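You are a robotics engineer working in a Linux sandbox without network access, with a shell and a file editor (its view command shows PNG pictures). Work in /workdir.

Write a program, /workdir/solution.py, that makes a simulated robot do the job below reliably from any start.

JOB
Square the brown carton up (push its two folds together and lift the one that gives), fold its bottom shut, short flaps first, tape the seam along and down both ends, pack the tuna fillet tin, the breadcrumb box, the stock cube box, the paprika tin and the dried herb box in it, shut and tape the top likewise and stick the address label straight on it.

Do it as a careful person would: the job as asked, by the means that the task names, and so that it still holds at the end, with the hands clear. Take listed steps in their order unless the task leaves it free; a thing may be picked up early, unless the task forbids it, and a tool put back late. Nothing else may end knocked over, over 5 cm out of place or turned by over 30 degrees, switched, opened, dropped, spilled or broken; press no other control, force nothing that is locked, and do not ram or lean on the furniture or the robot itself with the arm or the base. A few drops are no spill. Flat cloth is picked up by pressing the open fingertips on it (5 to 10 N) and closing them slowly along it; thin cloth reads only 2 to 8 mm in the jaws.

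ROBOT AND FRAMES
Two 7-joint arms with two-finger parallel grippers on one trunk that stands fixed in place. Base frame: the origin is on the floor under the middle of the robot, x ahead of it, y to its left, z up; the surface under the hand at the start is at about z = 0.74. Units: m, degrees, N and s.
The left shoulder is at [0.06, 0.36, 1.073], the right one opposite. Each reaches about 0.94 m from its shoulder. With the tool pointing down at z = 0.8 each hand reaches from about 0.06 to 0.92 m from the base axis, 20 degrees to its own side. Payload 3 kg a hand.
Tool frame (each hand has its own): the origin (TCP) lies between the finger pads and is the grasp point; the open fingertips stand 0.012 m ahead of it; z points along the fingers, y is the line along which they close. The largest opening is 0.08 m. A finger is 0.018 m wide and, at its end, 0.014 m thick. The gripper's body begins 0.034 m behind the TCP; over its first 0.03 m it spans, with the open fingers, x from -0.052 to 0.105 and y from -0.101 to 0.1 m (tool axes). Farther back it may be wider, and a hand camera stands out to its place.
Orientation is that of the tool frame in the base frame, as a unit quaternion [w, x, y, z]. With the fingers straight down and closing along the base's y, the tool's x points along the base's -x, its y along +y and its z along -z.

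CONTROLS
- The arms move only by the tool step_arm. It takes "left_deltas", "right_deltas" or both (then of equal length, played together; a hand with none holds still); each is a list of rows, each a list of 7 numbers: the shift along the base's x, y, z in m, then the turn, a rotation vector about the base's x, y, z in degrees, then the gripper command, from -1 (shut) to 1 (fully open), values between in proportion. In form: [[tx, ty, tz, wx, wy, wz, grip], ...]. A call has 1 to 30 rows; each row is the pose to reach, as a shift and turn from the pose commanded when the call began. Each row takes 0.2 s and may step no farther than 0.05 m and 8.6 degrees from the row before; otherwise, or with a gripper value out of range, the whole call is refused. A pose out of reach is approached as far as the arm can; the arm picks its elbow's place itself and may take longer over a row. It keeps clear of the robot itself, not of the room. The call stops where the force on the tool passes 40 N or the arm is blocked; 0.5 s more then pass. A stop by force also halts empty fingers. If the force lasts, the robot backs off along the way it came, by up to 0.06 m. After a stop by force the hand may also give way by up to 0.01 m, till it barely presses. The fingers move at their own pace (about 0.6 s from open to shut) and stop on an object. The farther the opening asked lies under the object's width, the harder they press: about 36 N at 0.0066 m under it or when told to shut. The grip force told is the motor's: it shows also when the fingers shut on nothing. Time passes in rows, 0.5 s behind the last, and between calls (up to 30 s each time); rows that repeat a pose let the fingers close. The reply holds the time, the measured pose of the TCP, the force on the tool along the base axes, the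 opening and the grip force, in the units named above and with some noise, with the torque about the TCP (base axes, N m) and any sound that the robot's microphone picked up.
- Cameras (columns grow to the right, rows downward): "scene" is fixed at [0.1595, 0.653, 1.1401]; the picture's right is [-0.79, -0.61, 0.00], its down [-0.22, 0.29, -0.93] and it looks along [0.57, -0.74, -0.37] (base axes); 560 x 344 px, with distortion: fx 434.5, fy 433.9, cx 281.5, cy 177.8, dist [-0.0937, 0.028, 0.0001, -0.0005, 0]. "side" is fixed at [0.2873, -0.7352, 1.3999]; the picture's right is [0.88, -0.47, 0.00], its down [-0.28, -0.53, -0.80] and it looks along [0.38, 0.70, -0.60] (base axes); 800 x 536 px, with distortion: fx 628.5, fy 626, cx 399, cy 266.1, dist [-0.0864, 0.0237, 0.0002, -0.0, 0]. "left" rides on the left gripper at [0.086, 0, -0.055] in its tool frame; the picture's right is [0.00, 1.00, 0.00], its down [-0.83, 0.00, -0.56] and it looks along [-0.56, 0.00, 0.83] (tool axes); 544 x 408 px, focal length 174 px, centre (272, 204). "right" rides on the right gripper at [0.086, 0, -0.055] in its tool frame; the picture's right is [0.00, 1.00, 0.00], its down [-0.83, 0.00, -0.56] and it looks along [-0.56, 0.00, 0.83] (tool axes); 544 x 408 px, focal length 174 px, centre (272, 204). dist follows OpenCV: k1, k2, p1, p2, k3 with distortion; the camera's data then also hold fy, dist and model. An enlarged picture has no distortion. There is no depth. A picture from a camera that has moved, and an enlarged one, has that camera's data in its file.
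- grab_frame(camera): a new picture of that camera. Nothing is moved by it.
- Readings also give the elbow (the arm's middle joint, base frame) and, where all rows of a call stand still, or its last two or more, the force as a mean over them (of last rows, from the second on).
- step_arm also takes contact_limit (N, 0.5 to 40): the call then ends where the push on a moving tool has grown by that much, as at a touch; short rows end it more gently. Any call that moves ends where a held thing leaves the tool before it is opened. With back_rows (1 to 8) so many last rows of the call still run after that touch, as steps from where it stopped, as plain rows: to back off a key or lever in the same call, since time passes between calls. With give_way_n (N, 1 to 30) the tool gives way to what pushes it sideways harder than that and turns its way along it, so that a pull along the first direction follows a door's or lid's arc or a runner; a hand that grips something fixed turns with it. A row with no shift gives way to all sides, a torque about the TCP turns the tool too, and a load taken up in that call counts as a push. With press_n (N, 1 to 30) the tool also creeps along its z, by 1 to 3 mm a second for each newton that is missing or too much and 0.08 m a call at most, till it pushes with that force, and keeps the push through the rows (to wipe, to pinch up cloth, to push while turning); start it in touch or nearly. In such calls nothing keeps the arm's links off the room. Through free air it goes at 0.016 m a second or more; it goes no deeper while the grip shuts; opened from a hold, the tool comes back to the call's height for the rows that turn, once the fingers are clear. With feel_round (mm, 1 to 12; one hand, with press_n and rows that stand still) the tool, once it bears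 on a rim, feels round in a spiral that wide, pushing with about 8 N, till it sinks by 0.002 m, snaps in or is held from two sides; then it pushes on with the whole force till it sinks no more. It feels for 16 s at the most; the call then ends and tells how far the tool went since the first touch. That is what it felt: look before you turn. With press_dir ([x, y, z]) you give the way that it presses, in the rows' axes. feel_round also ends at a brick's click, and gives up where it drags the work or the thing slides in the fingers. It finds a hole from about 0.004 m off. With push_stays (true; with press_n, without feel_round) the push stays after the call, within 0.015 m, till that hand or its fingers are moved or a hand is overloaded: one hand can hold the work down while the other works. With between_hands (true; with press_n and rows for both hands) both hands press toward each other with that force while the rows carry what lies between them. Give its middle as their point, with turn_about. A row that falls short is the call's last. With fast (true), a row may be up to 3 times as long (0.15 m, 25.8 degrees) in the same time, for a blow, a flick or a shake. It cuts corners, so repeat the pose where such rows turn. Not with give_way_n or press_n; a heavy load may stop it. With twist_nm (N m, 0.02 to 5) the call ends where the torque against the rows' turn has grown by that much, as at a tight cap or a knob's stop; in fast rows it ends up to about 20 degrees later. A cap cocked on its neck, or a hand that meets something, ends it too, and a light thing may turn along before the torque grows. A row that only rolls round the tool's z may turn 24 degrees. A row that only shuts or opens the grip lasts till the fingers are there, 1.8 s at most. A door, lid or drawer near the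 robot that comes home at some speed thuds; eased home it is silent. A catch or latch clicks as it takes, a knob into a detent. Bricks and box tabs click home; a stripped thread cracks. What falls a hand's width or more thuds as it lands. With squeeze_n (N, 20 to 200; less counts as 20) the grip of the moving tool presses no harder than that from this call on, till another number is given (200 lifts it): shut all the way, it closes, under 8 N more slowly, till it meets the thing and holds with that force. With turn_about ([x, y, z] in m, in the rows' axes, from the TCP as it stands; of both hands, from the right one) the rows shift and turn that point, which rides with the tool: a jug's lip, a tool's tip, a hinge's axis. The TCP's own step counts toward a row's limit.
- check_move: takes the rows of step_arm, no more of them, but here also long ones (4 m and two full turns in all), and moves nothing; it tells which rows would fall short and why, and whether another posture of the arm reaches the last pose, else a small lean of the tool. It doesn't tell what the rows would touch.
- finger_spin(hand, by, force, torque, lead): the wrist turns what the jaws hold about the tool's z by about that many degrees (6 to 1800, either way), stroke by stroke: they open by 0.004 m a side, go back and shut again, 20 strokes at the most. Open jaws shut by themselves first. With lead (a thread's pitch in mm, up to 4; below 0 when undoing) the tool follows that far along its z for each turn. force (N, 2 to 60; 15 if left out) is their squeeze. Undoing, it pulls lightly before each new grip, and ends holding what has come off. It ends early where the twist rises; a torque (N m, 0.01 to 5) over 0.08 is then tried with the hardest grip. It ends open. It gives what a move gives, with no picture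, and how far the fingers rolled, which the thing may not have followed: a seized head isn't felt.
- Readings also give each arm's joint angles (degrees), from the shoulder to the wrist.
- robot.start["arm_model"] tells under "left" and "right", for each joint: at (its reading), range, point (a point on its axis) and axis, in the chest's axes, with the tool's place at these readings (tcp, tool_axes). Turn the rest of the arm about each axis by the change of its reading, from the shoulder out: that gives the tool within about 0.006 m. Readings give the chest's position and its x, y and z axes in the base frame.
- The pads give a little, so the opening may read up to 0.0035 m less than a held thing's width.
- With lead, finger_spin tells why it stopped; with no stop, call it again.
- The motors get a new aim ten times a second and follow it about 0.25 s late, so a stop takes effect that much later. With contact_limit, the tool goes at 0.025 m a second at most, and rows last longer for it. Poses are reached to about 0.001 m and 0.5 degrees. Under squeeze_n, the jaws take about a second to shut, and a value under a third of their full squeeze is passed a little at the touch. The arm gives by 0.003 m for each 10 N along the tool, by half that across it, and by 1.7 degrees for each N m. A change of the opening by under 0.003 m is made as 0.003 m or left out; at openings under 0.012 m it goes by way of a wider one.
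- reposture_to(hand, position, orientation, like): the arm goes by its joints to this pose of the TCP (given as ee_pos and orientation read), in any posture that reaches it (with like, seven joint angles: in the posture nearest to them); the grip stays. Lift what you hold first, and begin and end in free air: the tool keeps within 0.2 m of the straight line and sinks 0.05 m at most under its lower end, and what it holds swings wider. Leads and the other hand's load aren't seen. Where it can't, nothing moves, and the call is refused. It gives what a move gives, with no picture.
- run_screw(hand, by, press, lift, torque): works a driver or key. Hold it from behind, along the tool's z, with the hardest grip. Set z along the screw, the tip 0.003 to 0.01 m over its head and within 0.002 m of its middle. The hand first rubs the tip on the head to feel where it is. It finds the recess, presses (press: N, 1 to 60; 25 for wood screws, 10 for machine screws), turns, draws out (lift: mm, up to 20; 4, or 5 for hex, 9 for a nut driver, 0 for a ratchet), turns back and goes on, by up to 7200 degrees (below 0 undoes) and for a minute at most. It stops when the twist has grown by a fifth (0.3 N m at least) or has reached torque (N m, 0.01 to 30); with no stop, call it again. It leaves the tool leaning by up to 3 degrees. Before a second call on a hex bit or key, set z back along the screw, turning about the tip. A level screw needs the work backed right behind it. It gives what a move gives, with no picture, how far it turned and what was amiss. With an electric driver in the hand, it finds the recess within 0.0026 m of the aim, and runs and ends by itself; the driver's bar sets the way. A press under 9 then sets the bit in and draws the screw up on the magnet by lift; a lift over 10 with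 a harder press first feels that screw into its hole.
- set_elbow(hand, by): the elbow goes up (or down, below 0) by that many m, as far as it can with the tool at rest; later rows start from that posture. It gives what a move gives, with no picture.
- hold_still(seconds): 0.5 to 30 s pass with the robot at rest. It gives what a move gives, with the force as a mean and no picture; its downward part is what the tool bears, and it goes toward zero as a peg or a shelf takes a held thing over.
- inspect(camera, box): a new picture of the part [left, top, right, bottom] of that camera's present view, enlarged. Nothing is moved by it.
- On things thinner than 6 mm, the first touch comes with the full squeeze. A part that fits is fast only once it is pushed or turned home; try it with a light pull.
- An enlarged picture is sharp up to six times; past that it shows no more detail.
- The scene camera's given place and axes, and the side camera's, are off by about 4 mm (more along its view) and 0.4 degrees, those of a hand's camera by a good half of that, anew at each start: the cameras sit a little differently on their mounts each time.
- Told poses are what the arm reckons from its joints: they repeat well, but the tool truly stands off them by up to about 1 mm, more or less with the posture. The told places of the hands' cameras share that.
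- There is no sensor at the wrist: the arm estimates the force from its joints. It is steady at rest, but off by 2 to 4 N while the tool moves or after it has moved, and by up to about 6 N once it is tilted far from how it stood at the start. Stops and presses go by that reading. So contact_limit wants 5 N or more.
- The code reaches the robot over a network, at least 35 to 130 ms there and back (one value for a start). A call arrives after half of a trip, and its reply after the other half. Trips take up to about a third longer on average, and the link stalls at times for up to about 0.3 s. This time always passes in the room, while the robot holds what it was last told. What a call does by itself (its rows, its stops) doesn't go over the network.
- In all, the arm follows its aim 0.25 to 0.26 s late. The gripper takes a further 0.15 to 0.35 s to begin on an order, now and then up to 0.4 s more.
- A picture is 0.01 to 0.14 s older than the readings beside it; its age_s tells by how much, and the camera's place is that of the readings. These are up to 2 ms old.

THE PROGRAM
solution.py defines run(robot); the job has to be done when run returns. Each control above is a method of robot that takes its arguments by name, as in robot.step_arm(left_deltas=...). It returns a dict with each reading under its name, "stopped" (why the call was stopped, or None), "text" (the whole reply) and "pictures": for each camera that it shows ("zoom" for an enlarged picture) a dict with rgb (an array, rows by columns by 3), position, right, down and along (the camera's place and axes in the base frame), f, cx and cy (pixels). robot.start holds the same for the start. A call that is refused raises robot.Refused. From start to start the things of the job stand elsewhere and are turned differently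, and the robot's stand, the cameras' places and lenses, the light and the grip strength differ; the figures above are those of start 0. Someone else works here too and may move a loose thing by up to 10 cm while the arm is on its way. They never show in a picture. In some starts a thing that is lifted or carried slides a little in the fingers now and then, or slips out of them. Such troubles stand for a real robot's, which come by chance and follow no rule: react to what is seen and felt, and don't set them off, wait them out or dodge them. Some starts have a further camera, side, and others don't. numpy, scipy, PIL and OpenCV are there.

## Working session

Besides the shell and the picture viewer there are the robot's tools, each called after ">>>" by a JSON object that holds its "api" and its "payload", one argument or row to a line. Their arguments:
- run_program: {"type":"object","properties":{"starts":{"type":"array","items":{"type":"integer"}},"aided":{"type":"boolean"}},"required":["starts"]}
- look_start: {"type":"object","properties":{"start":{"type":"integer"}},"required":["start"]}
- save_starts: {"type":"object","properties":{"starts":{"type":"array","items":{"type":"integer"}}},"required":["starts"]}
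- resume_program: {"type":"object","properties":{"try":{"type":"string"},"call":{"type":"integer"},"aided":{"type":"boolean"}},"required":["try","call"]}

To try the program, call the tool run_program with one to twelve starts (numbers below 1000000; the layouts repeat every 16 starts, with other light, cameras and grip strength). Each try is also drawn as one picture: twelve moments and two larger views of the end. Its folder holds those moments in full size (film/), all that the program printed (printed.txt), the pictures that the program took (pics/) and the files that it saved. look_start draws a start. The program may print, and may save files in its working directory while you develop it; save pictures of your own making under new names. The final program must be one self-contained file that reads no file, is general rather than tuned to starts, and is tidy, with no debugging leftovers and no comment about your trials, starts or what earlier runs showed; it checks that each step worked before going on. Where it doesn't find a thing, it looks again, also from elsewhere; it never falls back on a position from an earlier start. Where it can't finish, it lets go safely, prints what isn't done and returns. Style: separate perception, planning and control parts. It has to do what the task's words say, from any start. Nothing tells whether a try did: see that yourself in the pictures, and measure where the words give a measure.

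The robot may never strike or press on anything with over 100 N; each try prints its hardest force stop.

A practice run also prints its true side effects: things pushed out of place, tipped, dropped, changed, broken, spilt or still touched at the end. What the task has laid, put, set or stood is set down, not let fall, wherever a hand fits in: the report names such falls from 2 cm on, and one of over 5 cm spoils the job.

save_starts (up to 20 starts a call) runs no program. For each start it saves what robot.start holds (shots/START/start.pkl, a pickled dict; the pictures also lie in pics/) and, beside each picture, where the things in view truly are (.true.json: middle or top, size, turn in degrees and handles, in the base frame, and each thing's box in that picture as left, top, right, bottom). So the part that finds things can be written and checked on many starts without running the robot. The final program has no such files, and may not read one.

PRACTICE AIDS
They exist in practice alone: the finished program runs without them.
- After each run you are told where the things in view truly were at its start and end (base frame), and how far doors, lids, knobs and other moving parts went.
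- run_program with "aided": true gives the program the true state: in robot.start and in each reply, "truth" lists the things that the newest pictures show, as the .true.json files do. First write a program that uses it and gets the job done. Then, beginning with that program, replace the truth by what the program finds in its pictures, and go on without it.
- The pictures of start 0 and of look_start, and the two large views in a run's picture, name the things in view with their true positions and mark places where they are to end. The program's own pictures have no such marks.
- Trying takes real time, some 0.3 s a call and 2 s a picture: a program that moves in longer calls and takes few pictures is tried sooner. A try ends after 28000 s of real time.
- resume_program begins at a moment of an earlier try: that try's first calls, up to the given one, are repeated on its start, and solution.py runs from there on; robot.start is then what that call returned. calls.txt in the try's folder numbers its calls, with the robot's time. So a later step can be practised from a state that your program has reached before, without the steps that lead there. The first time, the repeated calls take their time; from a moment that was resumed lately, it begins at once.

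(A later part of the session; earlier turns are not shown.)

```bash
cd /workdir && cat src/c_planning.py && cat dev/t_sw.py
```

```text
# =============================================================================
# Planning
# =============================================================================

Pose = namedtuple("Pose", "point frame opening", defaults=(None, None, None))   # None: as it was
Transfer = namedtuple("Transfer", "room hand grasp release")

TIP, FINGER = 0.012, 0.009          # the fingertips stand this far ahead, and to either side
OPEN, SHUT = 0.08, 0.0
PLAY = 0.014                        # the fingers open this much wider than what they take
CRUISE = 1.05                       # height at which a hand clears everything
CARRY = 0.90                        # and at which goods pass over the spread flaps
SKIM = 0.025                        # the tape gun is carried this low over the bench, so that a slip does no harm
SHOULDERS = {hand: np.array([0.06, 0.36 * SIDE[hand], 1.073]) for hand in HANDS}
END = LENGTH / 2 + BOARD            # from the carton's middle to the outside of an end wall
PINCH = 0.057                       # from a flap's hinge to where it is pinched
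FLAT_SKEW = 2
FLAT_HALF = (LENGTH + WIDTH) / 2


def shifted(pose, shift):
    return pose._replace(point=pose.point + shift)


def tip_at(point, frame, edge, opening=None):
    """The pose that puts one edge of the fingertips (+1: the camera's) on a point."""
    return Pose(point - frame @ [FINGER * edge, 0, TIP], frame, opening)


def attitude(hand, frame):
    """A tool frame as a lean (rotation vector) and a yaw that lies within the wrist's range."""
    axis = np.cross(-Z, frame[:, 2])
    lean = axis / (np.linalg.norm(axis) + 1e-12) * np.arctan2(np.linalg.norm(axis), -frame[2, 2])
    camera = Rotation.from_rotvec(-lean).apply(np.array(frame[:, 0]))
    middle = -50 * SIDE[hand]
    return np.r_[np.degrees(lean), wrap(yaw_of(-camera) - middle) + middle]


def frame_of(lean_and_yaw):
    return Rotation.from_rotvec(np.radians(lean_and_yaw[:3])).as_matrix() @ down(lean_and_yaw[3])


def spare_reach(hand, pose):
    """How much farther the arm could stretch at this pose; below 0 it is out of reach."""
    wrist = pose.point - 0.2104 * pose.frame[:, 2] - SHOULDERS[hand]
    outward_yaw = -SIDE[hand] * attitude(hand, pose.frame)[3]
    if pose.frame[2, 2] < -0.5 and not -SIDE[hand] * yaw_of(wrist) - 130 < outward_yaw < 215:
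        return -1.0
    return 0.714 - np.hypot(np.hypot(*wrist[:2]) - 0.088, wrist[2])


def within_reach(hand, pose):
    """The pose, drawn toward the shoulder if it is too far off."""
    while spare_reach(hand, pose) < 0.005 and pose.point[0] > 0.4:
        pose = shifted(pose, unit(at_height(SHOULDERS[hand] - pose.point, 0)) * 0.01)
    return pose


def hand_points(pose):
    """Points on the fingers, body, camera and wrist."""
    parts = [grid([-FINGER, 0, FINGER], side * (pose.opening / 2 + np.linspace(0, thickness, 3)), z)
             for side in (-1, 1) for z, thickness in ((TIP, 0.014), (0, 0.017), (-0.012, 0.021), (-0.024, 0.026))]
    for z in (-0.034, -0.06, -0.09):
        parts += [grid([-0.035, 0, 0.035], np.linspace(-0.102, 0.102, 11), z), grid([-0.052], [-0.045, 0, 0.045], z),
                  grid([0.055, 0.08, 0.108 if z > -0.06 else 0.122], [-0.025, 0, 0.025], min(z, -0.048))]
    parts += [grid([-0.05, 0, 0.05], [-0.05, 0, 0.05], z) for z in (-0.13, -0.18)]
    return pose.point + np.concatenate([part.reshape(-1, 3) for part in parts]) @ pose.frame.T


def clearance(points, obstacles):
    return min(obstacle.distance(points).min() for obstacle in obstacles)


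def solid_points(box, count=7):
    shares = np.linspace(-0.5, 0.5, count)
    return box.centre + (grid(shares, shares, 0).reshape(-1, 3) * box.size) @ rotation(Z, box.yaw).T


def gun_boxes(gun):
    turn = rotation(Z, gun.yaw)
    rolls = [Box(gun.hub - Z * 0.022, gun.yaw + 30 * k, (2 * ROLL * cos(15), ROLL * 0.55, 0.056)) for k in range(6)]
    return rolls + [Box(gun.hub + turn @ HANDLE_FROM_HUB, gun.yaw, (0.13, 0.02, 0.03))]


def label_boxes(label):
    feeder = at_height(label.centre + heading(label.yaw) * 0.024, TABLE + FEEDER[2] / 2)
    return [Box(feeder, label.yaw, FEEDER), replace(label, size=(*LABEL, 0.012))]


def carton_boxes(carton):
    """The open carton with its long flaps spread flat and its short flaps upright."""
    short = [Box(carton.lid + carton.along * LENGTH / 2 * end + Z * FLAP / 2, carton.yaw, (0.016, WIDTH, FLAP)) for end in (-1, 1)]
    return [Box(carton.centre, carton.yaw, (2 * END, WIDTH + 2 * BOARD, DEPTH)),
            Box(carton.lid, carton.yaw, (LENGTH, WIDTH + 2 * FLAP + 2 * BOARD, 0.014)), *short]


def parked(hand):
    return Pose(np.array([0.64, 0.62 * SIDE[hand], CRUISE + 0.03]), down(-40 * SIDE[hand]))


def above(hand, x, y):
    """A pose that looks down on the bench ahead of this point."""
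    return within_reach(hand, Pose(np.array([x, y, CRUISE]), down(), OPEN))


def beside(hand, spot):
    """A pose that looks at the carton from the hand's own side."""
    return within_reach(hand, Pose(at_height(spot + Y * SIDE[hand] * 0.17, 1.11), leaning(Y * SIDE[hand], 20), OPEN))


def work_spot(mat):
    """Where the carton is folded: on the mat, as far as the left arm reaches."""
    return np.array([mat[0] - 0.062, max(mat[1] - 0.015, -0.315), MAT])


# ---- squaring up ----------------------------------------------------------------------------------

class Squaring:
    """Poses of the two hands that push the folds of the flat carton together and raise the right one."""

    def __init__(self, flat):
        self.flat, self.along = flat, flat.along
        self.left_fold = at_height(flat.centre, MAT) - flat.along * FLAT_HALF
        right_fold = self.left_fold + flat.along * 2 * FLAT_HALF
        self.pivot = right_fold + Z * 0.0088 - self.rising(FLAT_SKEW) * WIDTH   # the groove is 8.8 mm up
        for self.slide in np.arange(0.125, 0.03, -0.005):
            self.reach = min(spare_reach("left", self.left(angle, 0.004)) for angle in range(24, 85, 6))
            if self.reach > 0.004:
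                break

    def rising(self, angle):
        return self.along * cos(angle) + Z * sin(angle)

    def slid(self, angle):
        """The left hand pushes the carton on as it rises, to get room for leaning its camera down."""
        return self.along * self.slide * np.clip((cos(20) - cos(angle)) / (cos(20) - cos(84)), 0, 1)

    def left(self, angle, push):
        tilt = np.interp(angle, (50, 84), (7, 26))
        height = np.interp(angle, (16, 24), (0.0025, 0.0045)) + 2 * FINGER * sin(tilt)
        point = self.left_fold + self.slid(angle) + self.along * push + Z * height
        return tip_at(point, leaning(-self.along, tilt), -1, 0.04)

    def right(self, angle, push, press=0.0):
        frame = tool_frame(-Z * cos(20) - self.along * sin(20), -self.along)
        point = self.pivot + self.slid(angle) + self.rising(angle) * (WIDTH - press) - self.along * push
        return tip_at(point, frame, 1, 0.04)

    def both(self, angle, push, press=0.0):
        return {"left": self.left(angle, push), "right": self.right(angle, push, press)}

    def result(self, skew):
        centre = self.left_fold + self.slid(84) + self.along * (LENGTH + WIDTH * cos(skew)) / 2
        return replace(self.flat, x=centre[0], y=centre[1], skew=skew)


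def squaring_merit(flat, mat, obstacles):
    """How much room and reach the hands have for squaring a flat carton that lies here."""
    path = Squaring(flat)
    poses = [*path.both(FLAT_SKEW, -0.013).values(), *(path.left(angle, 0) for angle in (66, 72, 84))]
    sheet = Box(flat.centre + Z * 0.006, flat.yaw, (2 * FLAT_HALF, DEPTH + 2 * FLAP, 0))
    points = np.concatenate([solid_points(sheet, 15), *map(hand_points, poses)])
    return min(clearance(points, obstacles), 0.012) + 3 * min(path.reach, 0.004) + 0.02 * path.slide \
        - 0.03 * abs(flat.x - mat[0] + 0.055) - 0.02 * abs(flat.y - mat[1])


def plan_squaring(mat, obstacles):
    """Where the flat carton should lie."""
    return max((Carton(mat[0] + dx, mat[1] + dy, -90, FLAT_SKEW, lying=True)
                for dx in (-0.085, -0.07, -0.055, -0.04) for dy in np.arange(-0.05, 0.051, 0.005)),
               key=partial(squaring_merit, mat=mat, obstacles=obstacles))


def sliding(flat, goal, mat, height):
    """Poses that slide the flat carton to the goal. It turns only while it slides, so the way may be a detour."""
    turn, way = goal.yaw - flat.yaw, np.linalg.norm(goal.centre - flat.centre)
    midway = (flat.centre + goal.centre) / 2
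    midway[0] = min(midway[0] + np.sqrt(max((0.005 * turn) ** 2 - way ** 2, 0)) / 2, max(mat[0], midway[0]))
    return [Pose(at_height(point, height), down(flat.yaw + 90 + share * turn)) for point, share in ((midway, 0.53), (goal.centre, 1.06))]


def upper_hinge(carton):
    """The middle of the hinge of the upper flap that faces the robot, on the lying carton."""
    return carton.centre + carton.slant * WIDTH / 2 + carton.axis * DEPTH / 2 + Z * BOARD / 2


def pinch(carton, hinge, pitch):
    """The fingers on that flap's tip, pointing at its hinge and this far from straight down."""
    frame = tool_frame(-carton.axis * sin(pitch) - Z * cos(pitch), carton.along)
    return Pose(hinge - frame[:, 2] * PINCH, frame)


def standing_up(carton):
    """Poses that tip the lying carton up over its far lower edge. It is drawn in late, to keep it over the bench."""
    edge = at_height(carton.centre - carton.axis * (DEPTH / 2 + FLAP), MAT)
    poses = []
    for angle in range(10, 91, 10):
        lift = np.interp(angle, (0, 20, 90), (0, 0.012, 0.045))
        hinge = edge + rotation(-carton.along, angle) @ (upper_hinge(carton) - edge) + carton.axis * 0.2 * (angle / 90) ** 2
        poses.append(pinch(carton, hinge + Z * lift, min(60, 90 - angle)))
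    return poses


def standing(carton):
    """The pinch on the right flap of the carton as it stands."""
    hinge, direction, _ = carton.flap("right", carton.fold("right"))
    return Pose(hinge + direction * PINCH, down(carton.yaw))


# ---- flaps ----------------------------------------------------------------------------------------

def spreading(carton, hand, angle, radius, gap=0.0):
    """Fingers on the inner face of the hand's long flap, which stands this far outward."""
    tilt = 28 if hand == "left" else 20
    hinge, direction, normal = carton.flap(hand, -angle)
    point = hinge + direction * radius - normal * (BOARD / 2 + gap)
    return tip_at(point, leaning(carton.wall(hand)[1], tilt), 1 if angle < 90 - tilt else -1, 0.05)


def folding_short(carton, name, angle):
    """Shut fingers on the tip of a short flap; they bear down on it, as a push would slide the carton."""
    hinge, direction, normal = carton.flap(name, angle)
    inward = -carton.wall(name)[1]
    closing = unit(inward + carton.along * np.sign(inward @ carton.along))
    point = hinge + direction * np.interp(angle, (90, 100), (FLAP, 0.054)) + normal * BOARD / 2 + carton.slant * 0.02
    point += inward * np.interp(angle, (90, 100), (0, 0.014)) + Z * (TIP - np.interp(angle, (15, 35), (0.0025, 0)))
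    return Pose(point, tool_frame(-Z, -carton.across + closing * (carton.across @ closing)), SHUT)


def holding_short(carton):
    """The open right hand on both short flaps, between their tips and clear of the left flap."""
    tips = [hinge + direction * FLAP for hinge, direction, _ in
            (carton.flap(name, carton.fold(name)) for name in ("near", "far"))]
    point = at_height(np.mean(tips, axis=0) - carton.slant * 0.04, carton.lid[2] + TIP - 0.0025)
    return Pose(point, down(carton.yaw + 90), OPEN)


def folding_long(carton, hand, angle, offset=0.0):
    """Fingers on the outer face of the hand's long flap. The right camera is on top, clear of the tape gun."""
    hinge, direction, normal = carton.flap(hand, angle)
    gap = BOARD / 2 + max(0, 2 * FINGER * sin(angle - 45))
    frame = tool_frame(-Z - carton.wall(hand)[1], -Z * SIDE[hand])
    return tip_at(hinge + direction * 0.06 + normal * gap + carton.along * offset, frame, -SIDE[hand], 0.06)


def on_lid(carton, along, across, height, turn=0):
    """The left fingertips on the shut flaps; turned by 45 degrees, they straddle the seam."""
    point = carton.lid + carton.along * along + carton.across * across + Z * height
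    return tip_at(point, rotation(Z, turn) @ leaning(carton.across, 45), 1, 0.06)


# ---- tape gun -------------------------------------------------------------------------------------

def gun_grasp(gun):
    return Pose(gun.hub + rotation(Z, gun.yaw) @ GRIP_FROM_HUB, down(gun.yaw), 0.05)


def seated(pose, seat):
    """The pose that puts a gun which has shifted in the fingers where this pose would put one that has not."""
    frame = pose.frame @ rotation(Y, -seat.sag)
    return pose._replace(point=pose.point + pose.frame[:, 0] * seat.slide - frame[:, 2] * seat.sink, frame=frame)


def gun_swing(carton):
    """Poses beside the carton that turn the level gun's head to the right and stand the gun up over its roller."""
    poses = []
    for yaw, pitch in ((0, 0), *((-90, pitch) for pitch in range(0, 91, 15))):
        below = (ROLLER_FROM_GRIP[0] + ROLLER) * sin(pitch) + (GUN_TOP + GRIP_FROM_HUB[2] - TABLE) * cos(pitch)
        point = np.array([0.61, carton.y - np.interp(pitch, (0, 60), (0.25, 0.33)), TABLE + SKIM + below])
        poses.append(Pose(point, rotation(X, pitch) @ down(yaw)))
    return poses


def alongside(carton, along, aside=0.15, gap=0.055):
    """The gun hanging to the right of the seam, its roller this far over the mat."""
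    return shifted(rolling(carton, along, MAT + ROLLER + gap - carton.lid[2], 0), -carton.across * aside)


def over_end(carton, name):
    """The hand with its camera out beyond an end wall."""
    outward = carton.wall(name)[1]
    return Pose(carton.lid + outward * END + Z * 0.09, tool_frame(-Z, outward))


def rolling(carton, along, height, lean):
    """The gun hanging over the seam, its roller here from the lid's middle, its head leaning ahead."""
    ahead = carton.along * sin(lean) - Z * cos(lean)
    gun = np.column_stack([ahead, np.cross(-carton.across, ahead), -carton.across])
    return Pose(carton.lid + carton.along * along + Z * height - gun @ ROLLER_FROM_GRIP, gun @ down())


# ---- turning over ---------------------------------------------------------------------------------

def clamping(point, yaw, roll, gap):
    """Both hands on the long walls at either side of a point, rolled about the line between them."""
    across = heading(yaw + 90)
    poses = {}
    for hand in HANDS:
        outward = across * SIDE[hand]
        frame = rotation(across, roll) @ tool_frame(-Z * cos(65) - outward * sin(65), Z)
        poses[hand] = tip_at(point + outward * (WIDTH / 2 + BOARD + gap), frame, 1, 0.06)
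    return poses


# ---- packing --------------------------------------------------------------------------------------

# Where each thing goes: its middle along and across the carton, its turn, and the height of its underside.
STOWAGE = dict(zip(GOODS, ((0.054, 0, 0, 0), (-0.053, 0, 0, 0), (0, -0.051, 0, 0),
                           (0, -0.010, 90, 0.032), (0, 0.051, 0, 0))))


def stowed(name, size, carton):
    along, across, turn, height = STOWAGE[name]
    middle = carton.centre + carton.along * along + carton.across * across
    return Box(at_height(middle, MAT + 2 * BOARD + height + size[2] / 2), carton.yaw + turn, size)


def peering(carton, frame):
    """The upright hand with its camera over the middle of the carton."""
    return Pose(carton.lid + Z * 0.12 - frame[:, 0] * 0.075, frame)


def shoving(carton, y):
    """Poses of the fingers inside a long wall that slide the open carton to this y and straighten it."""
    way = np.sign(y - carton.y)
    goal = replace(carton, y=y, yaw=0)
    return [Pose(at.lid + at.across * way * (WIDTH / 2 - FINGER - gap) - Z * 0.004, down(at.yaw + 90), 0.06)
            for at, gap in ((carton, 0.015), (carton, 0), (goal, 0), (goal, 0.015))]


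def carried(grasp, box, goal):
    """Where a grasp ends up when its box is taken to the goal."""
    turn = rotation(Z, goal.yaw - box.yaw)
    return Pose(goal.centre + turn @ (grasp.point - box.centre), turn @ grasp.frame, grasp.opening)


def grasps_of(box, leans, offsets):
    for quarter, lean, offset in product(range(4), leans, offsets):
        yaw, width = box.yaw + 90 * quarter, box.size[1 - quarter % 2]
        if width < OPEN - 0.01 and abs(offset) < box.size[quarter % 2] / 2 - 0.012:
            point = at_height(box.centre + heading(yaw) * offset, box.top - 0.001 - 0.003 * abs(sin(lean)))
            yield Pose(point, rotation(heading(yaw + 90), lean) @ down(yaw), width + PLAY)


def room_for(hand, pose, obstacles):
    """The least clearance of a hand that comes in along its fingers; below 0 it does not fit or reach."""
    back = -pose.frame[:, 2]
    reach = min(spare_reach(hand, shifted(pose, shift)) for shift in (0, back * 0.06, at_height([0, 0], 0.9 - pose.point[2])))
    if reach < 0.004:
        return reach - 0.004
    points = hand_points(pose)
    return min(clearance(points + back * np.arange(0, 0.1, 0.015)[:, None, None], obstacles),
               points[:, 2].min() - MAT, 0.012)


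def releases_in(carton, name, grasp, box):
    """Upright poses that let the thing go over its place, as deep as the hand fits between the flaps."""
    for half_turn in (0, 180):
        goal = stowed(name, box.size, carton)
        pose = carried(grasp, box, replace(goal, yaw=goal.yaw + half_turn))
        pose = pose._replace(point=at_height(pose.point, max(pose.point[2] + 0.001, carton.lid[2] - 0.032)))
        if np.abs((hand_points(pose) - carton.centre) @ carton.along).max() < LENGTH / 2 - 0.003:
            yield pose


def best_of(plans):
    """The plan that leaves the most room, if any leaves some."""
    return max((plan for plan in plans if plan.room > 0), key=lambda plan: plan.room, default=None)


def packings(name, box, carton, obstacles):
    """Ways to take a thing straight into the carton."""
    for hand, grasp in product(HANDS, grasps_of(box, (0,), (0, 0.006, -0.006, 0.012))):
        for release in releases_in(carton, name, grasp, box):
            if spare_reach(hand, shifted(release, Z * 0.14)) > 0:
                off_centre = np.linalg.norm((grasp.point - box.centre)[:2])
                yield Transfer(room_for(hand, grasp, obstacles) - 0.1 * off_centre, hand, grasp, release)


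def ranked(poses, obstacles):
    """Those of these poses that a hand can take, roomy and upright ones first."""
    rated = [(room_for(hand, pose, obstacles) - 0.02 * min(1 + pose.frame[2, 2], 0.2), hand, pose)
             for pose in poses for hand in HANDS]
    return sorted((entry for entry in rated if entry[0] > 0), key=lambda entry: -entry[0])


def relays(name, box, carton, obstacles):
    """Ways to set a thing down on a free spot from where it can be packed."""
    grasps = ranked(grasps_of(box, (0, 18, -18, 35, -35), (0, 0.012, -0.012)), obstacles)[:12]
    spots = [replace(box, centre=at_height([x, y], box.centre[2]), yaw=yaw) for yaw in (0, 90)
             for x in np.arange(0.565, 0.8, 0.03) for y in carton.y + np.arange(0.2, 0.5, 0.03)]
    spots = sorted(spots, key=lambda spot: -min(clearance(solid_points(spot, 3), obstacles), 0.06))
    for spot in spots[:40] if grasps else ():
        onward = best_of(packings(name, spot, carton, obstacles))
        if onward and clearance(solid_points(spot), obstacles) > 0.012:
            for (room, hand, grasp), half_turn in product(grasps, (0, 180)):
                release = carried(grasp, box, replace(spot, yaw=spot.yaw + half_turn))
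                yield Transfer(min(room, onward.room, room_for(hand, release, obstacles)), hand, grasp, release)


def presses_at(spots, leans):
    """Shut fingertips on these spots, the hand leaning by these rotation vectors."""
    for lean, yaw in product(leans, range(0, 360, 30)):
        frame = frame_of([*lean, yaw])
        lowest = [*-np.sign(frame[2, :2].round(2)) * (FINGER, 0.012), TIP]
        yield from (Pose(spot - frame @ lowest, frame, SHUT) for spot in spots)


def presses_on(box, obstacles):
    """Presses on the middle of a thing's top or, where there is no room for those, on its near rim from afar."""
    middle = at_height(box.centre, box.top)
    leans = [np.zeros(3)] + [heading(direction) * tilt for direction in range(0, 360, 45) for tilt in (12, 24, 36)]
    presses = ranked(presses_at([middle], leans), obstacles)
    if not presses or presses[0][0] < 0.004:
        rim = solid_points(replace(box, centre=middle, size=tuple(np.subtract(box.size, 0.022))), 3)
        leans = [heading(direction) * tilt for direction in range(-150, -29, 15) for tilt in (20, 30, 40, 50, 60)]
        presses += ranked(presses_at(rim[np.argsort(rim[:, 0])[[0, 1, 4]]], leans), obstacles)
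    return sorted(presses, key=lambda entry: -entry[0])[:12]


def drags(box, obstacles):
    """Ways to slide a thing, under the fingertips, to where it can be grasped, or at least toward the robot."""
    presses = presses_on(box, obstacles)
    least = min(clearance(solid_points(box), obstacles) - 0.002, 0.006)
    for distance, direction in product((0.025, 0.05, 0.08), range(0, 360, 30)) if presses else ():
        path = np.outer(np.linspace(0.25, 1, 4), heading(direction) * distance)
        goal = replace(box, centre=box.centre + path[-1])
        if goal.centre[0] > 0.54 and clearance(solid_points(box) + path[:, None], obstacles) > least:
            onward = max([-0.04 * path[-1, 0]] + [room for room, _, _ in ranked(grasps_of(goal, (0, 18, -18), (0,)), obstacles)])
            for room, hand, press in presses if onward > 0 else ():
                rooms = [room, onward] + [room_for(hand, shifted(press, shift), obstacles) for shift in path[1::2]]
                yield Transfer(min(rooms), hand, press, shifted(press, path[-1]))


def alike(first, second):
    return first.hand == second.hand and np.linalg.norm(first.grasp.point - second.grasp.point) < 0.02 \
        and np.linalg.norm(turn_between(first.grasp.frame, second.grasp.frame)) < 15


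def plan_packing(name, box, carton, obstacles, failed):
    """The next move for a thing, as its kind and its poses: the most direct one that leaves fair room."""
    fallback = (None, None)
    for kind, plans in (("pack", packings(name, box, carton, obstacles)), ("relay", relays(name, box, carton, obstacles)),
                        ("drag", drags(box, obstacles))):
        plan = best_of(plan for plan in plans if not any(alike(plan, other) for other in failed))
        if plan and plan.room > 0.004:
            return kind, plan
        if plan and (fallback[1] is None or plan.room > fallback[1].room):
            fallback = kind, plan
    return fallback


# ---- label ----------------------------------------------------------------------------------------

def label_frame(yaw, pitch):
    """One finger over the label and one under it, pointing along it and down by the pitch."""
    return tool_frame(heading(yaw) * cos(pitch) - Z * sin(pitch), heading(yaw + 90))


def label_grasp(label):
    frame = label_frame(label.yaw, 32)
    tips = label.centre - heading(label.yaw) * (LABEL[0] / 2 - 0.014) + Z * 0.007
    return Pose(tips - frame[:, 2] * TIP, frame, 0.025)


def label_place(carton):
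    return carton.lid + carton.across * 0.030


def laying_label(carton):
    """Poses that set the label's free end down and roll the rest on after it."""
    return [Pose(label_place(carton) + carton.along * along + Z * height, label_frame(carton.yaw, 45))
            for along, height in ((-0.012, 0.1), (-0.012, 0.09), (-0.016, 0.08), (-0.03, 0.065),
                                  (-0.042, 0.045), (-0.05, 0.034))]
import kin
exec(open('src.py').read())
a=kin.ARM['right']
for y,of in ((-0.195,True),(-0.315,True),(-0.315,False),(-0.33,False)):
    c=Carton(0.637,y,0,on_flaps=of); P=gun_swing(c)+[alongside(c,-0.04),alongside(c,END+0.03),alongside(c,END+0.03,0),rolling(c,END+0.022,-0.04,5)]
    g=Pose(np.array([0.7,y-0.35,0.796]),down(10)); q,e=a.ik(g.point,g.frame,[-19,56,-17,79,20,48,-43]); print(y,of); prev=g
    for p in P:
        r=a.path(kin.interp([(prev.point,prev.frame),(p.point,p.frame)]),q); q=r[-1][0]; prev=p; J=a.fk(q,True)[2]
        if of and y==-0.195 or y==-0.33: print('  ',p.point,np.round(q).astype(int),round(max(e for _,e in r),4),round(a.margin(q)),J[3].round(2),J[5].round(2))
        elif max(e for _,e in r)>1e-3: print('short',p.point)
```

```bash
cd /workdir && sed -n 268,360p src/e_job.py && cat src/d_control.py
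```

```text
        for name in ("near", "far") if taped else ():
            self.arms.travel({"right": over_end(carton, name)}, carton.lid[2] + 0.15)
            wall = Box(carton.wall(name)[0] + Z * 0.02, carton.yaw, (0.03, WIDTH, DEPTH))
            taped &= end_is_taped(self.eyes.zoom("right", wall.corners()), carton, name)
        self.arms.park("right")
        return taped

    def return_gun(self):
        """If the gun has been moved, see that it lies where it was taken from."""
        for _ in range(3) if self.gun_home else ():
            self.look_for_gun()
            if np.linalg.norm(self.gun.hub - self.gun_home.hub) < 0.025 and abs(self.gun.yaw - self.gun_home.yaw) < 12:
                self.gun_home = None
                break
            self.take_gun()
            self.put_gun_down()
        expect(self.gun_home is None, "the tape gun is not back in its place")

    def take_gun(self):
        arms = self.arms
        self.look_for_gun()
        for _ in range(6):
            seen, grasp = self.gun, gun_grasp(self.gun)
            arms.travel({"right": shifted(grasp, Z * 0.15 - heading(seen.yaw) * 0.01)})
            gun = find_gun(self.eyes.zoom("right", Box(seen.hub - heading(seen.yaw) * 0.05, seen.yaw, (0.24, 0.2, 0)).corners()))
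            if gun is None or np.linalg.norm(gun.hub - seen.hub) > 0.01:
                self.look_for_gun()
                continue
            self.gun, grasp = gun, gun_grasp(gun)
            arms.move("right", shifted(grasp, Z * 0.045))
            if not arms.move("right", grasp, step=0.004, contact_limit=10) and 0.016 < arms.grip("right", SHUT) < 0.027:
                self.gun_home = self.gun_home or gun
                with suppress(Stalled):
                    arms.shift("right", *(Z * height for height in (0.004, 0.012, SKIM)), step=GENTLE, rest=1)
                if self.holds_gun():
                    return
            arms.grip("right", grasp.opening)
        raise Stalled("the tape gun cannot be grasped")

    def holds_gun(self):
        return self.arms.pose("right").opening > 0.016

    def look_at_seat(self):
        self.seat = find_seat(self.eyes.wide("right"), self.arms.pose("right"))
        return self.seat

    def gun_sits_well(self):
        return self.look_at_seat() is not None and self.seat.slide < 0.025

    def check_seat(self):
        expect(self.gun_sits_well(), "the tape gun has slipped")
        self.hanging = self.arms.force("right")

    def put_gun_down(self):
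        """Lay the gun where it was taken from, or take the hand away if it has fallen."""
        arms, rest = self.arms, gun_grasp(self.gun_home)
        for _ in range(3):
            with suppress(Stalled):
                if arms.aim["right"].frame[2, 2] > -0.1:
                    self.withdraw_gun()
                if self.holds_gun():
                    upright = arms.aim["right"].frame[2, 2] + 0.01
                    swing = [pose for pose in gun_swing(self.carton) if pose.frame[2, 2] < upright]
                    arms.move("right", *(swing[::-1] if len(swing) > 2 else swing[:1]), step=GENTLE)
                    place = seated(rest, self.look_at_seat() or Seat(0, 0, 0))._replace(opening=SHUT)
                    arms.move("right", shifted(place, Z * SKIM), step=GENTLE)
                    arms.move("right", shifted(place, -Z * 0.001), step=0.004, contact_limit=12)
                break
        arms.grip("right", rest.opening)
        arms.travel({"right": Pose(at_height(arms.aim["right"].point, CRUISE), rest.frame)})

    def withdraw_gun(self):
        """Take the hanging gun to the side of the carton; if it has slid, stand it on its roller and take it anew."""
        arms, carton = self.arms, self.carton
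        side, stood = alongside(carton, -0.04), alongside(carton, -0.04, gap=0)
        point = arms.aim["right"].point
        point = point + carton.along * 0.012 * np.sign((point - carton.centre) @ carton.along) + Z * 0.012
        arms.move("right", Pose(point), Pose(point + carton.across * min((side.point - point) @ carton.across, 0)),
                  Pose(at_height(side.point, max(point[2], side.point[2])), side.frame), step=0.03)
        if self.holds_gun() and not self.gun_sits_well():
            arms.move("right", stood, step=0.005, contact_limit=8)
            arms.grip("right", 0.027)
            arms.move("right", stood, step=0.008, rest=1)
            arms.grip("right", SHUT)
        arms.move("right", side, step=GENTLE)

    def roll(self, *places, step=0.005):
        """Take the roller through these places; tells whether tape came off the roll."""
        self.arms.move("right", *(seated(rolling(self.carton, *place), self.seat) for place in places), step=step, turn=4)
        expect("thud" not in self.arms.heard, "the tape gun has slipped")
        return "rip" in self.arms.heard

    def start_strip(self, place, inward, depth):


# =============================================================================
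# Control
# =============================================================================

BRISK, GENTLE = 0.04, 0.02                          # metres a row, through free air
EASY_POSTURE = [0, 18, -25, 98, 8, 67, -58]         # joint angles of a parked arm


class Stalled(Exception):
    """A step did not go as it should."""


def expect(condition, complaint):
    if not condition:
        raise Stalled(complaint)


class Arms:
    """Takes the hands through poses and keeps their latest readings."""

    def __init__(self, robot):
        self.robot, self.reading, self.heard = robot, robot.start, ""
        self.aim = {hand: self.pose(hand) for hand in HANDS}
        self.adrift = set()         # hands whose commanded pose is only roughly known

    def pose(self, hand):
        frame = Rotation.from_quat(np.roll(self.reading[f"{hand}_orientation"], -1)).as_matrix()
        return Pose(np.array(self.reading[f"{hand}_ee_pos"]), frame, self.reading[f"{hand}_opening"])

    def force(self, hand):
        return np.array(self.reading[f"{hand}_wrist_force"])

    def move(self, hand, *poses, **options):
        return self.move_both(*({hand: pose} for pose in poses), **options)

    def shift(self, hand, *shifts, **options):
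        return self.move(hand, *(shifted(self.aim[hand], shift) for shift in shifts), **options)

    def grip(self, hand, opening):
        self.move(hand, Pose(opening=opening), rest=4, step=0.01)
        return self.pose(hand).opening

    def hold_down(self, hand, force):
        """Keep a hand pressing on what lies under it."""
        self.move(hand, Pose(), press_n=force, press_dir=[0, 0, -1], push_stays=True, rest=8)

    def move_both(self, *stages, step=BRISK, turn=7.5, rest=0, **options):
        """Go through stages of poses by hand; tells whether a touch that was asked for ended the move."""
        rows = self.rows(stages, step, turn)
        rows += rows[-1:] * rest
        self.heard = ""
        while rows:
            count = next((i for i, row in enumerate(rows[:30]) for hand, pose in row.items()
                          if np.linalg.norm(turn_between(self.aim[hand].frame, pose.frame)) > 160), 30)
            if self.play(rows[:count], options):
                return True
            rows = rows[count:]
        if step >= BRISK and not options:
            for hand in self.adrift & set(stages[0]):
                self.take_measured(hand)
                self.adrift.remove(hand)
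        return False

    def rows(self, stages, step, turn):
        now, rows = {hand: self.aim[hand] for hand in stages[0]}, []
        for stage in stages:
            goal = {hand: Pose(*(old if new is None else new for old, new in zip(now[hand], stage[hand]))) for hand in now}
            spans = {hand: np.array([np.r_[pose.point, attitude(hand, pose.frame)] for pose in (now[hand], goal[hand])])
                     for hand in now}
            count = int(max(max(np.linalg.norm(change[:3]) / step, (np.linalg.norm(change[3:6]) + abs(change[6])) / turn)
                            for change in (end - start for start, end in spans.values())) + 0.999) or 1
            for index in range(1, count + 1):
                between = {hand: start + (end - start) * index / count for hand, (start, end) in spans.items()}
                rows.append({hand: Pose(values[:3], frame_of(values[3:]), goal[hand].opening)
                             for hand, values in between.items()})
            now = goal
        return rows

    def play(self, rows, options):
        deltas = {f"{hand}_deltas": [[*map(float, row[hand].point - self.aim[hand].point),
                                      *map(float, turn_between(self.aim[hand].frame, row[hand].frame)),
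                                      float(np.clip(2 * row[hand].opening / OPEN - 1, -1, 1))] for row in rows]
                  for hand in rows[0]}
        taken = self.order("step_arm", **deltas, **options)
        text, stopped = self.reading["text"], self.reading["stopped"]
        self.heard += "".join(line for line in text.splitlines() if line.startswith("heard"))
        self.aim.update(rows[-1])
        doubtful = not taken or "out of reach" in text
        short = doubtful and any(np.linalg.norm(self.pose(hand).point - self.aim[hand].point) > 0.004 for hand in rows[0])
        hands = [hand for hand in HANDS if hand in rows[0] or f"({hand} hand)" in (stopped or "")]
        if stopped or short or "press_n" in options:
            for hand in hands:
                self.take_measured(hand)
        if stopped or doubtful or "press_n" in options:
            self.adrift.update(hands)
        expect(not short, "a pose was not reached")
        expect(not stopped or "contact_limit" in options and "left the tool" not in stopped, stopped)
        return bool(stopped)

    def order(self, control, **arguments):
        """Call a control and keep its readings; tells whether it took the call."""
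        try:
            self.reading = getattr(self.robot, control)(**arguments)
            return True
        except self.robot.Refused:
            self.reading = self.robot.hold_still(seconds=0.5)
            return False

    def park(self, hand):
        """Take a hand out of the way, and its arm back to an easy posture if the shoulder has swung round."""
        if np.linalg.norm(self.aim[hand].point - parked(hand).point) < 0.005:
            return
        self.travel({hand: parked(hand)})
        joints = self.reading[f"{hand}_joint angles"]
        if joints[1] < 0 or max(abs(joints[0]), abs(joints[2]), abs(joints[4])) > 75:
            point, frame, _ = self.aim[hand]
            self.order("reposture_to", hand=hand, position=point.tolist(), like=EASY_POSTURE,
                       orientation=np.roll(Rotation.from_matrix(frame).as_quat(), 1).tolist())
            self.take_measured(hand)

    def back_off(self, hand):
        """Draw a hand back from whatever it touches."""
        back = -self.aim[hand].frame[:, 2]
        if self.aim[hand].point[2] < CRUISE - 0.03:
            self.shift(hand, back * 0.01 + Z * 0.005, back * 0.07 + Z * 0.03, step=0.02)

    def take_measured(self, hand):
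        self.aim[hand] = self.pose(hand)._replace(opening=self.aim[hand].opening)

    def travel(self, goals, height=CRUISE):
        """Up to a height that clears what stands about, across, and down to these poses by hand."""
        def rising(hand):
            point = self.aim[hand].point
            return Pose(at_height(point, max(point[2], height)))

        self.move_both({hand: rising(hand) for hand in goals},
                       {hand: goal._replace(point=at_height(goal.point, max(goal.point[2], height)))
                        for hand, goal in goals.items()}, goals)


class Eyes:
    """Takes pictures with the cameras on the hands."""
    FINGER_ROW = 0.6        # share of the picture's height that lies above the fingers

    def __init__(self, arms):
        self.arms = arms
        self.mounts = {hand: np.zeros(6) for hand in HANDS}
        self.gains, self.first = {}, {}

    def wide(self, hand):
        picture = self.arms.robot.grab_frame(camera=hand)["pictures"][hand]
        if hand not in self.gains:
            self.gains[hand] = white_balance(picture)
        view = View(picture, self.gains[hand], self.mounts[hand])
        self.first.setdefault(hand, (view, self.arms.pose(hand)))
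        return view

    def zoom(self, hand, points, margin=0.0):
        """An enlarged picture that takes in these points and a margin round them."""
        if hand not in self.first:
            self.wide(hand)
        (view, then), now = self.first[hand], self.arms.pose(hand)
        points = (points[:, None] + CORNERS * [margin, margin, 0]).reshape(-1, 3)
        pixels = view.pixels(then.point + (points - now.point) @ now.frame @ then.frame.T)
        full = np.array(view.shape[::-1])
        low, high = np.clip([pixels.min(axis=0) - 6, pixels.max(axis=0) + 6], 0, full)
        size = full * np.clip(np.max((high - low) / full), 1 / 5, 1)
        corner = (low + high - size) / 2
        corner[1] = min(corner[1], max(high[1], self.FINGER_ROW * full[1]) - size[1])
        corner = np.clip(corner, 0, full - size)
        box = [int(round(value)) for value in (*corner, *(corner + size))]
        return View(self.arms.robot.inspect(camera=hand, box=box)["pictures"]["zoom"], self.gains[hand], self.mounts[hand])
```

```bash
cd /workdir && cat src/a_geometry.py && cat dev/src.py | head -30; cat build.py; cat dev/pr.sh
```

```text
"""Squares up, folds, tapes, packs, shuts and labels a carton with two arms.

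Parts: geometry, perception, planning, control, and the job that joins them.
Lengths are in metres and angles in degrees, in the robot's base frame.
"""
from collections import namedtuple
from contextlib import suppress
from dataclasses import dataclass, replace
from functools import partial
from itertools import product

import cv2
import numpy as np
from scipy.optimize import least_squares
from scipy.spatial.transform import Rotation

# =============================================================================
# Geometry
# =============================================================================

X, Y, Z = np.eye(3)
HANDS = ("left", "right")
SIDE = {"left": 1, "right": -1}
OTHER = {"left": "right", "right": "left"}

TABLE = 0.740                       # height of the bench
MAT = TABLE + 0.002                 # height of the cutting mat on it
MAT_SIZE = (0.339, 0.409)
CARD_ROW, BACK_EDGE = 0.90, 1.02    # along x: where instruction cards begin, and where loose things end

BOARD = 0.0035                      # thickness of the cardboard
LENGTH, WIDTH, DEPTH = 0.220, 0.150, 0.091      # the carton's walls
FLAP = 0.075
WALLS = ("far", "left", "near", "right")        # the short ones are far and near

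GOODS = {                           # length, width, height, in packing order
    "tuna fillet tin": (0.100, 0.055, 0.027),
    "breadcrumb box": (0.088, 0.052, 0.032),
    "stock cube box": (0.068, 0.034, 0.024),
    "paprika tin": (0.066, 0.042, 0.030),
    "dried herb box": (0.060, 0.036, 0.026),
}
LABEL = (0.114, 0.076)
LABEL_HEIGHT = TABLE + 0.075        # on its feeder
FEEDER = (0.118, 0.120, 0.075)
ROLL, HUB, ROLLER = 0.054, 0.0368, 0.012        # radii on the tape gun
GUN_TOP = TABLE + 0.050                         # the gun lies on its side
GRIP_FROM_HUB = np.array([-0.073, -0.025, -0.019])
HANDLE_FROM_HUB = np.array([-0.128, -0.025, -0.021])
HANDLE_ENDS = (-0.012, 0.120)                   # along the tool's x, when it is held
ROLLER_FROM_GRIP = np.array([0.1765, -0.036, -0.003])


def sin(degrees):
    return np.sin(np.radians(degrees))


def cos(degrees):
    return np.cos(np.radians(degrees))


def unit(vector):
    return np.asarray(vector, float) / np.linalg.norm(vector)


def heading(yaw):
    return np.array([cos(yaw), sin(yaw), 0.0])


def yaw_of(vector):
    return float(np.degrees(np.arctan2(vector[1], vector[0])))


def wrap(angle, period=360):
    return (angle + period / 2) % period - period / 2


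def at_height(point, z):
    return np.array([point[0], point[1], z])


def grid(xs, ys, z):
    return np.stack(np.broadcast_arrays(np.asarray(xs)[:, None], ys, z), axis=-1)


def rotation(axis, degrees):
    return Rotation.from_rotvec(unit(axis) * np.radians(degrees)).as_matrix()


def turn_between(start, end):
    """Rotation vector, in degrees, that takes one orientation to another."""
    return np.degrees(Rotation.from_matrix(end @ start.T).as_rotvec())


def tool_frame(fingers, camera):
    """Orientation with the fingers along one direction and the camera toward another."""
    z = unit(fingers)
    x = unit(camera - z * (camera @ z))
    return np.column_stack([x, np.cross(z, x), z])


def down(yaw=0.0):
    """Fingers straight down; at yaw 0 the camera is on the robot's side."""
    return tool_frame(-Z, -heading(yaw))


def leaning(outward, tilt):
    """Fingers down, with the hand leaning outward and its camera on the outside."""
    return tool_frame(-Z * cos(tilt) - outward * sin(tilt), outward + Z * 1e-3)


CORNERS = np.array(list(product((-1, 1), repeat=3)))


@dataclass(frozen=True)
class Box:
    """An upright box; its length lies along the heading of its yaw."""
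    centre: np.ndarray
    yaw: float
    size: tuple

    @property
    def top(self):
        return self.centre[2] + self.size[2] / 2

    def corners(self):
        return self.centre + (CORNERS * self.size / 2) @ rotation(Z, self.yaw).T

    def distance(self, points):
        """Signed distance from each point to the surface."""
        excess = np.abs((points - self.centre) @ rotation(Z, self.yaw)) - np.array(self.size) / 2
        return np.linalg.norm(np.maximum(excess, 0), axis=-1) + np.minimum(excess.max(axis=-1), 0)


def mat_box(middle):
    return Box(middle, 0, (*MAT_SIZE, 0))


@dataclass(frozen=True)
class Carton:
    """The carton as a tube of four walls, which lies on a long wall or stands on an end."""
    x: float
    y: float
    yaw: float                      # heading of the long walls
    skew: float = 90.0              # angle between long and short walls
    lying: bool = False
    on_flaps: bool = False          # it stands on its open flaps
    flaps: tuple = (0, 0, 0, 0)     # inward fold of the upper flaps, in the order of WALLS

    @property
    def along(self):
        return heading(self.yaw)

    @property
    def across(self):
        return Z if self.lying else heading(self.yaw + 90)

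    @property
    def slant(self):
        """Direction of the short walls."""
        return self.along * cos(self.skew) + self.across * sin(self.skew)

    @property
    def axis(self):
        return heading(self.yaw - 90) if self.lying else Z

    @property
    def centre(self):
        standing = DEPTH / 2 + (FLAP if self.on_flaps else BOARD / 2)
        return np.array([self.x, self.y, MAT + (BOARD + WIDTH / 2 * sin(self.skew) if self.lying else standing)])

    @property
    def lid(self):
        """Middle of the upper face when the flaps are shut."""
        return self.centre + self.axis * (DEPTH + BOARD) / 2

    def wall(self, name):
        """Middle, outward normal, half-length and half-height of a wall, the last two as vectors."""
        sign = 1 if name in ("far", "left") else -1
        if name in ("left", "right"):
            outward = sign * self.across
            inside = self.centre + sign * self.slant * WIDTH / 2
            return inside + outward * BOARD / 2, outward, self.along * LENGTH / 2, self.axis * DEPTH / 2
        outward = sign * (self.along * sin(self.skew) - self.across * cos(self.skew))
        inside = self.centre + sign * self.along * LENGTH / 2
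        return inside + outward * BOARD / 2, outward, self.slant * WIDTH / 2, self.axis * (DEPTH / 2 - BOARD)

    def flap(self, name, fold, end=1):
        """Hinge, direction and outward normal of a flap at this fold."""
        middle, outward, _, height = self.wall(name)
        up = self.axis * end
        return middle + height * end, up * cos(fold) - outward * sin(fold), outward * cos(fold) + up * sin(fold)

    def fold(self, name):
        return self.flaps[WALLS.index(name)]

    def with_folds(self, **folds):
        return replace(self, flaps=tuple(folds.get(name, self.fold(name)) for name in WALLS))

    def panels(self):
        """Each wall and flap as a thin box: its middle and its three half-edges."""
        panels = []
        for name, fold in zip(WALLS, self.flaps):
            middle, outward, length, height = self.wall(name)
            panels.append([middle, length, height, outward * BOARD / 2])
            for end, angle in ((1, fold), (-1, 0 if self.lying or self.on_flaps else 90)):
                hinge, direction, normal = self.flap(name, angle, end)
                panels.append([hinge + direction * FLAP / 2, length - unit(length) * 0.003,
                               direction * FLAP / 2, normal * BOARD / 2])
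        return np.array(panels)
import glob
for f in sorted(glob.glob('/workdir/src/*.py')): exec(compile(open(f).read(),f,'exec'))
np.set_printoptions(precision=3,suppress=True,linewidth=170)
"""python build.py            -> final solution.py
   python build.py 'args'     -> with the dev tail, calling dev_run(robot, args)"""
import glob,sys
s=''.join(open(f).read() for f in sorted(glob.glob('/workdir/src/*.py')))
if len(sys.argv)>1: s+=open('/workdir/dev/tail.py').read()+f'\ndef run(robot): dev_run(robot, {sys.argv[1]})\n'
if len(sys.argv)>2: s+='\ndef experiment(job):\n    arms=job.arms\n'+''.join('    '+l for l in open(sys.argv[2]))
compile(s,'solution.py','exec'); open('/workdir/solution.py','w').write(s); print(len(s.splitlines()),'lines')
#!/bin/bash
# pr.sh run_dir_prefix from to [width] [q]: compact log lines
awk -v a=$2 -v b=$3 '{ if (match($0,/\[[0-9]+\]/)) n=substr($0,RSTART+1,RLENGTH-2)+0; if (n>=a && n<=b) print }' /workdir/runs/$1/log.txt | sed -E 's/ +/ /g; s/\[ /[/g; s/([^0-9])0\./\1./g' | ( [ -z "$5" ] && sed -E 's/ q[-0-9,]+//g' || cat ) | cut -c1-${4:-200}
```

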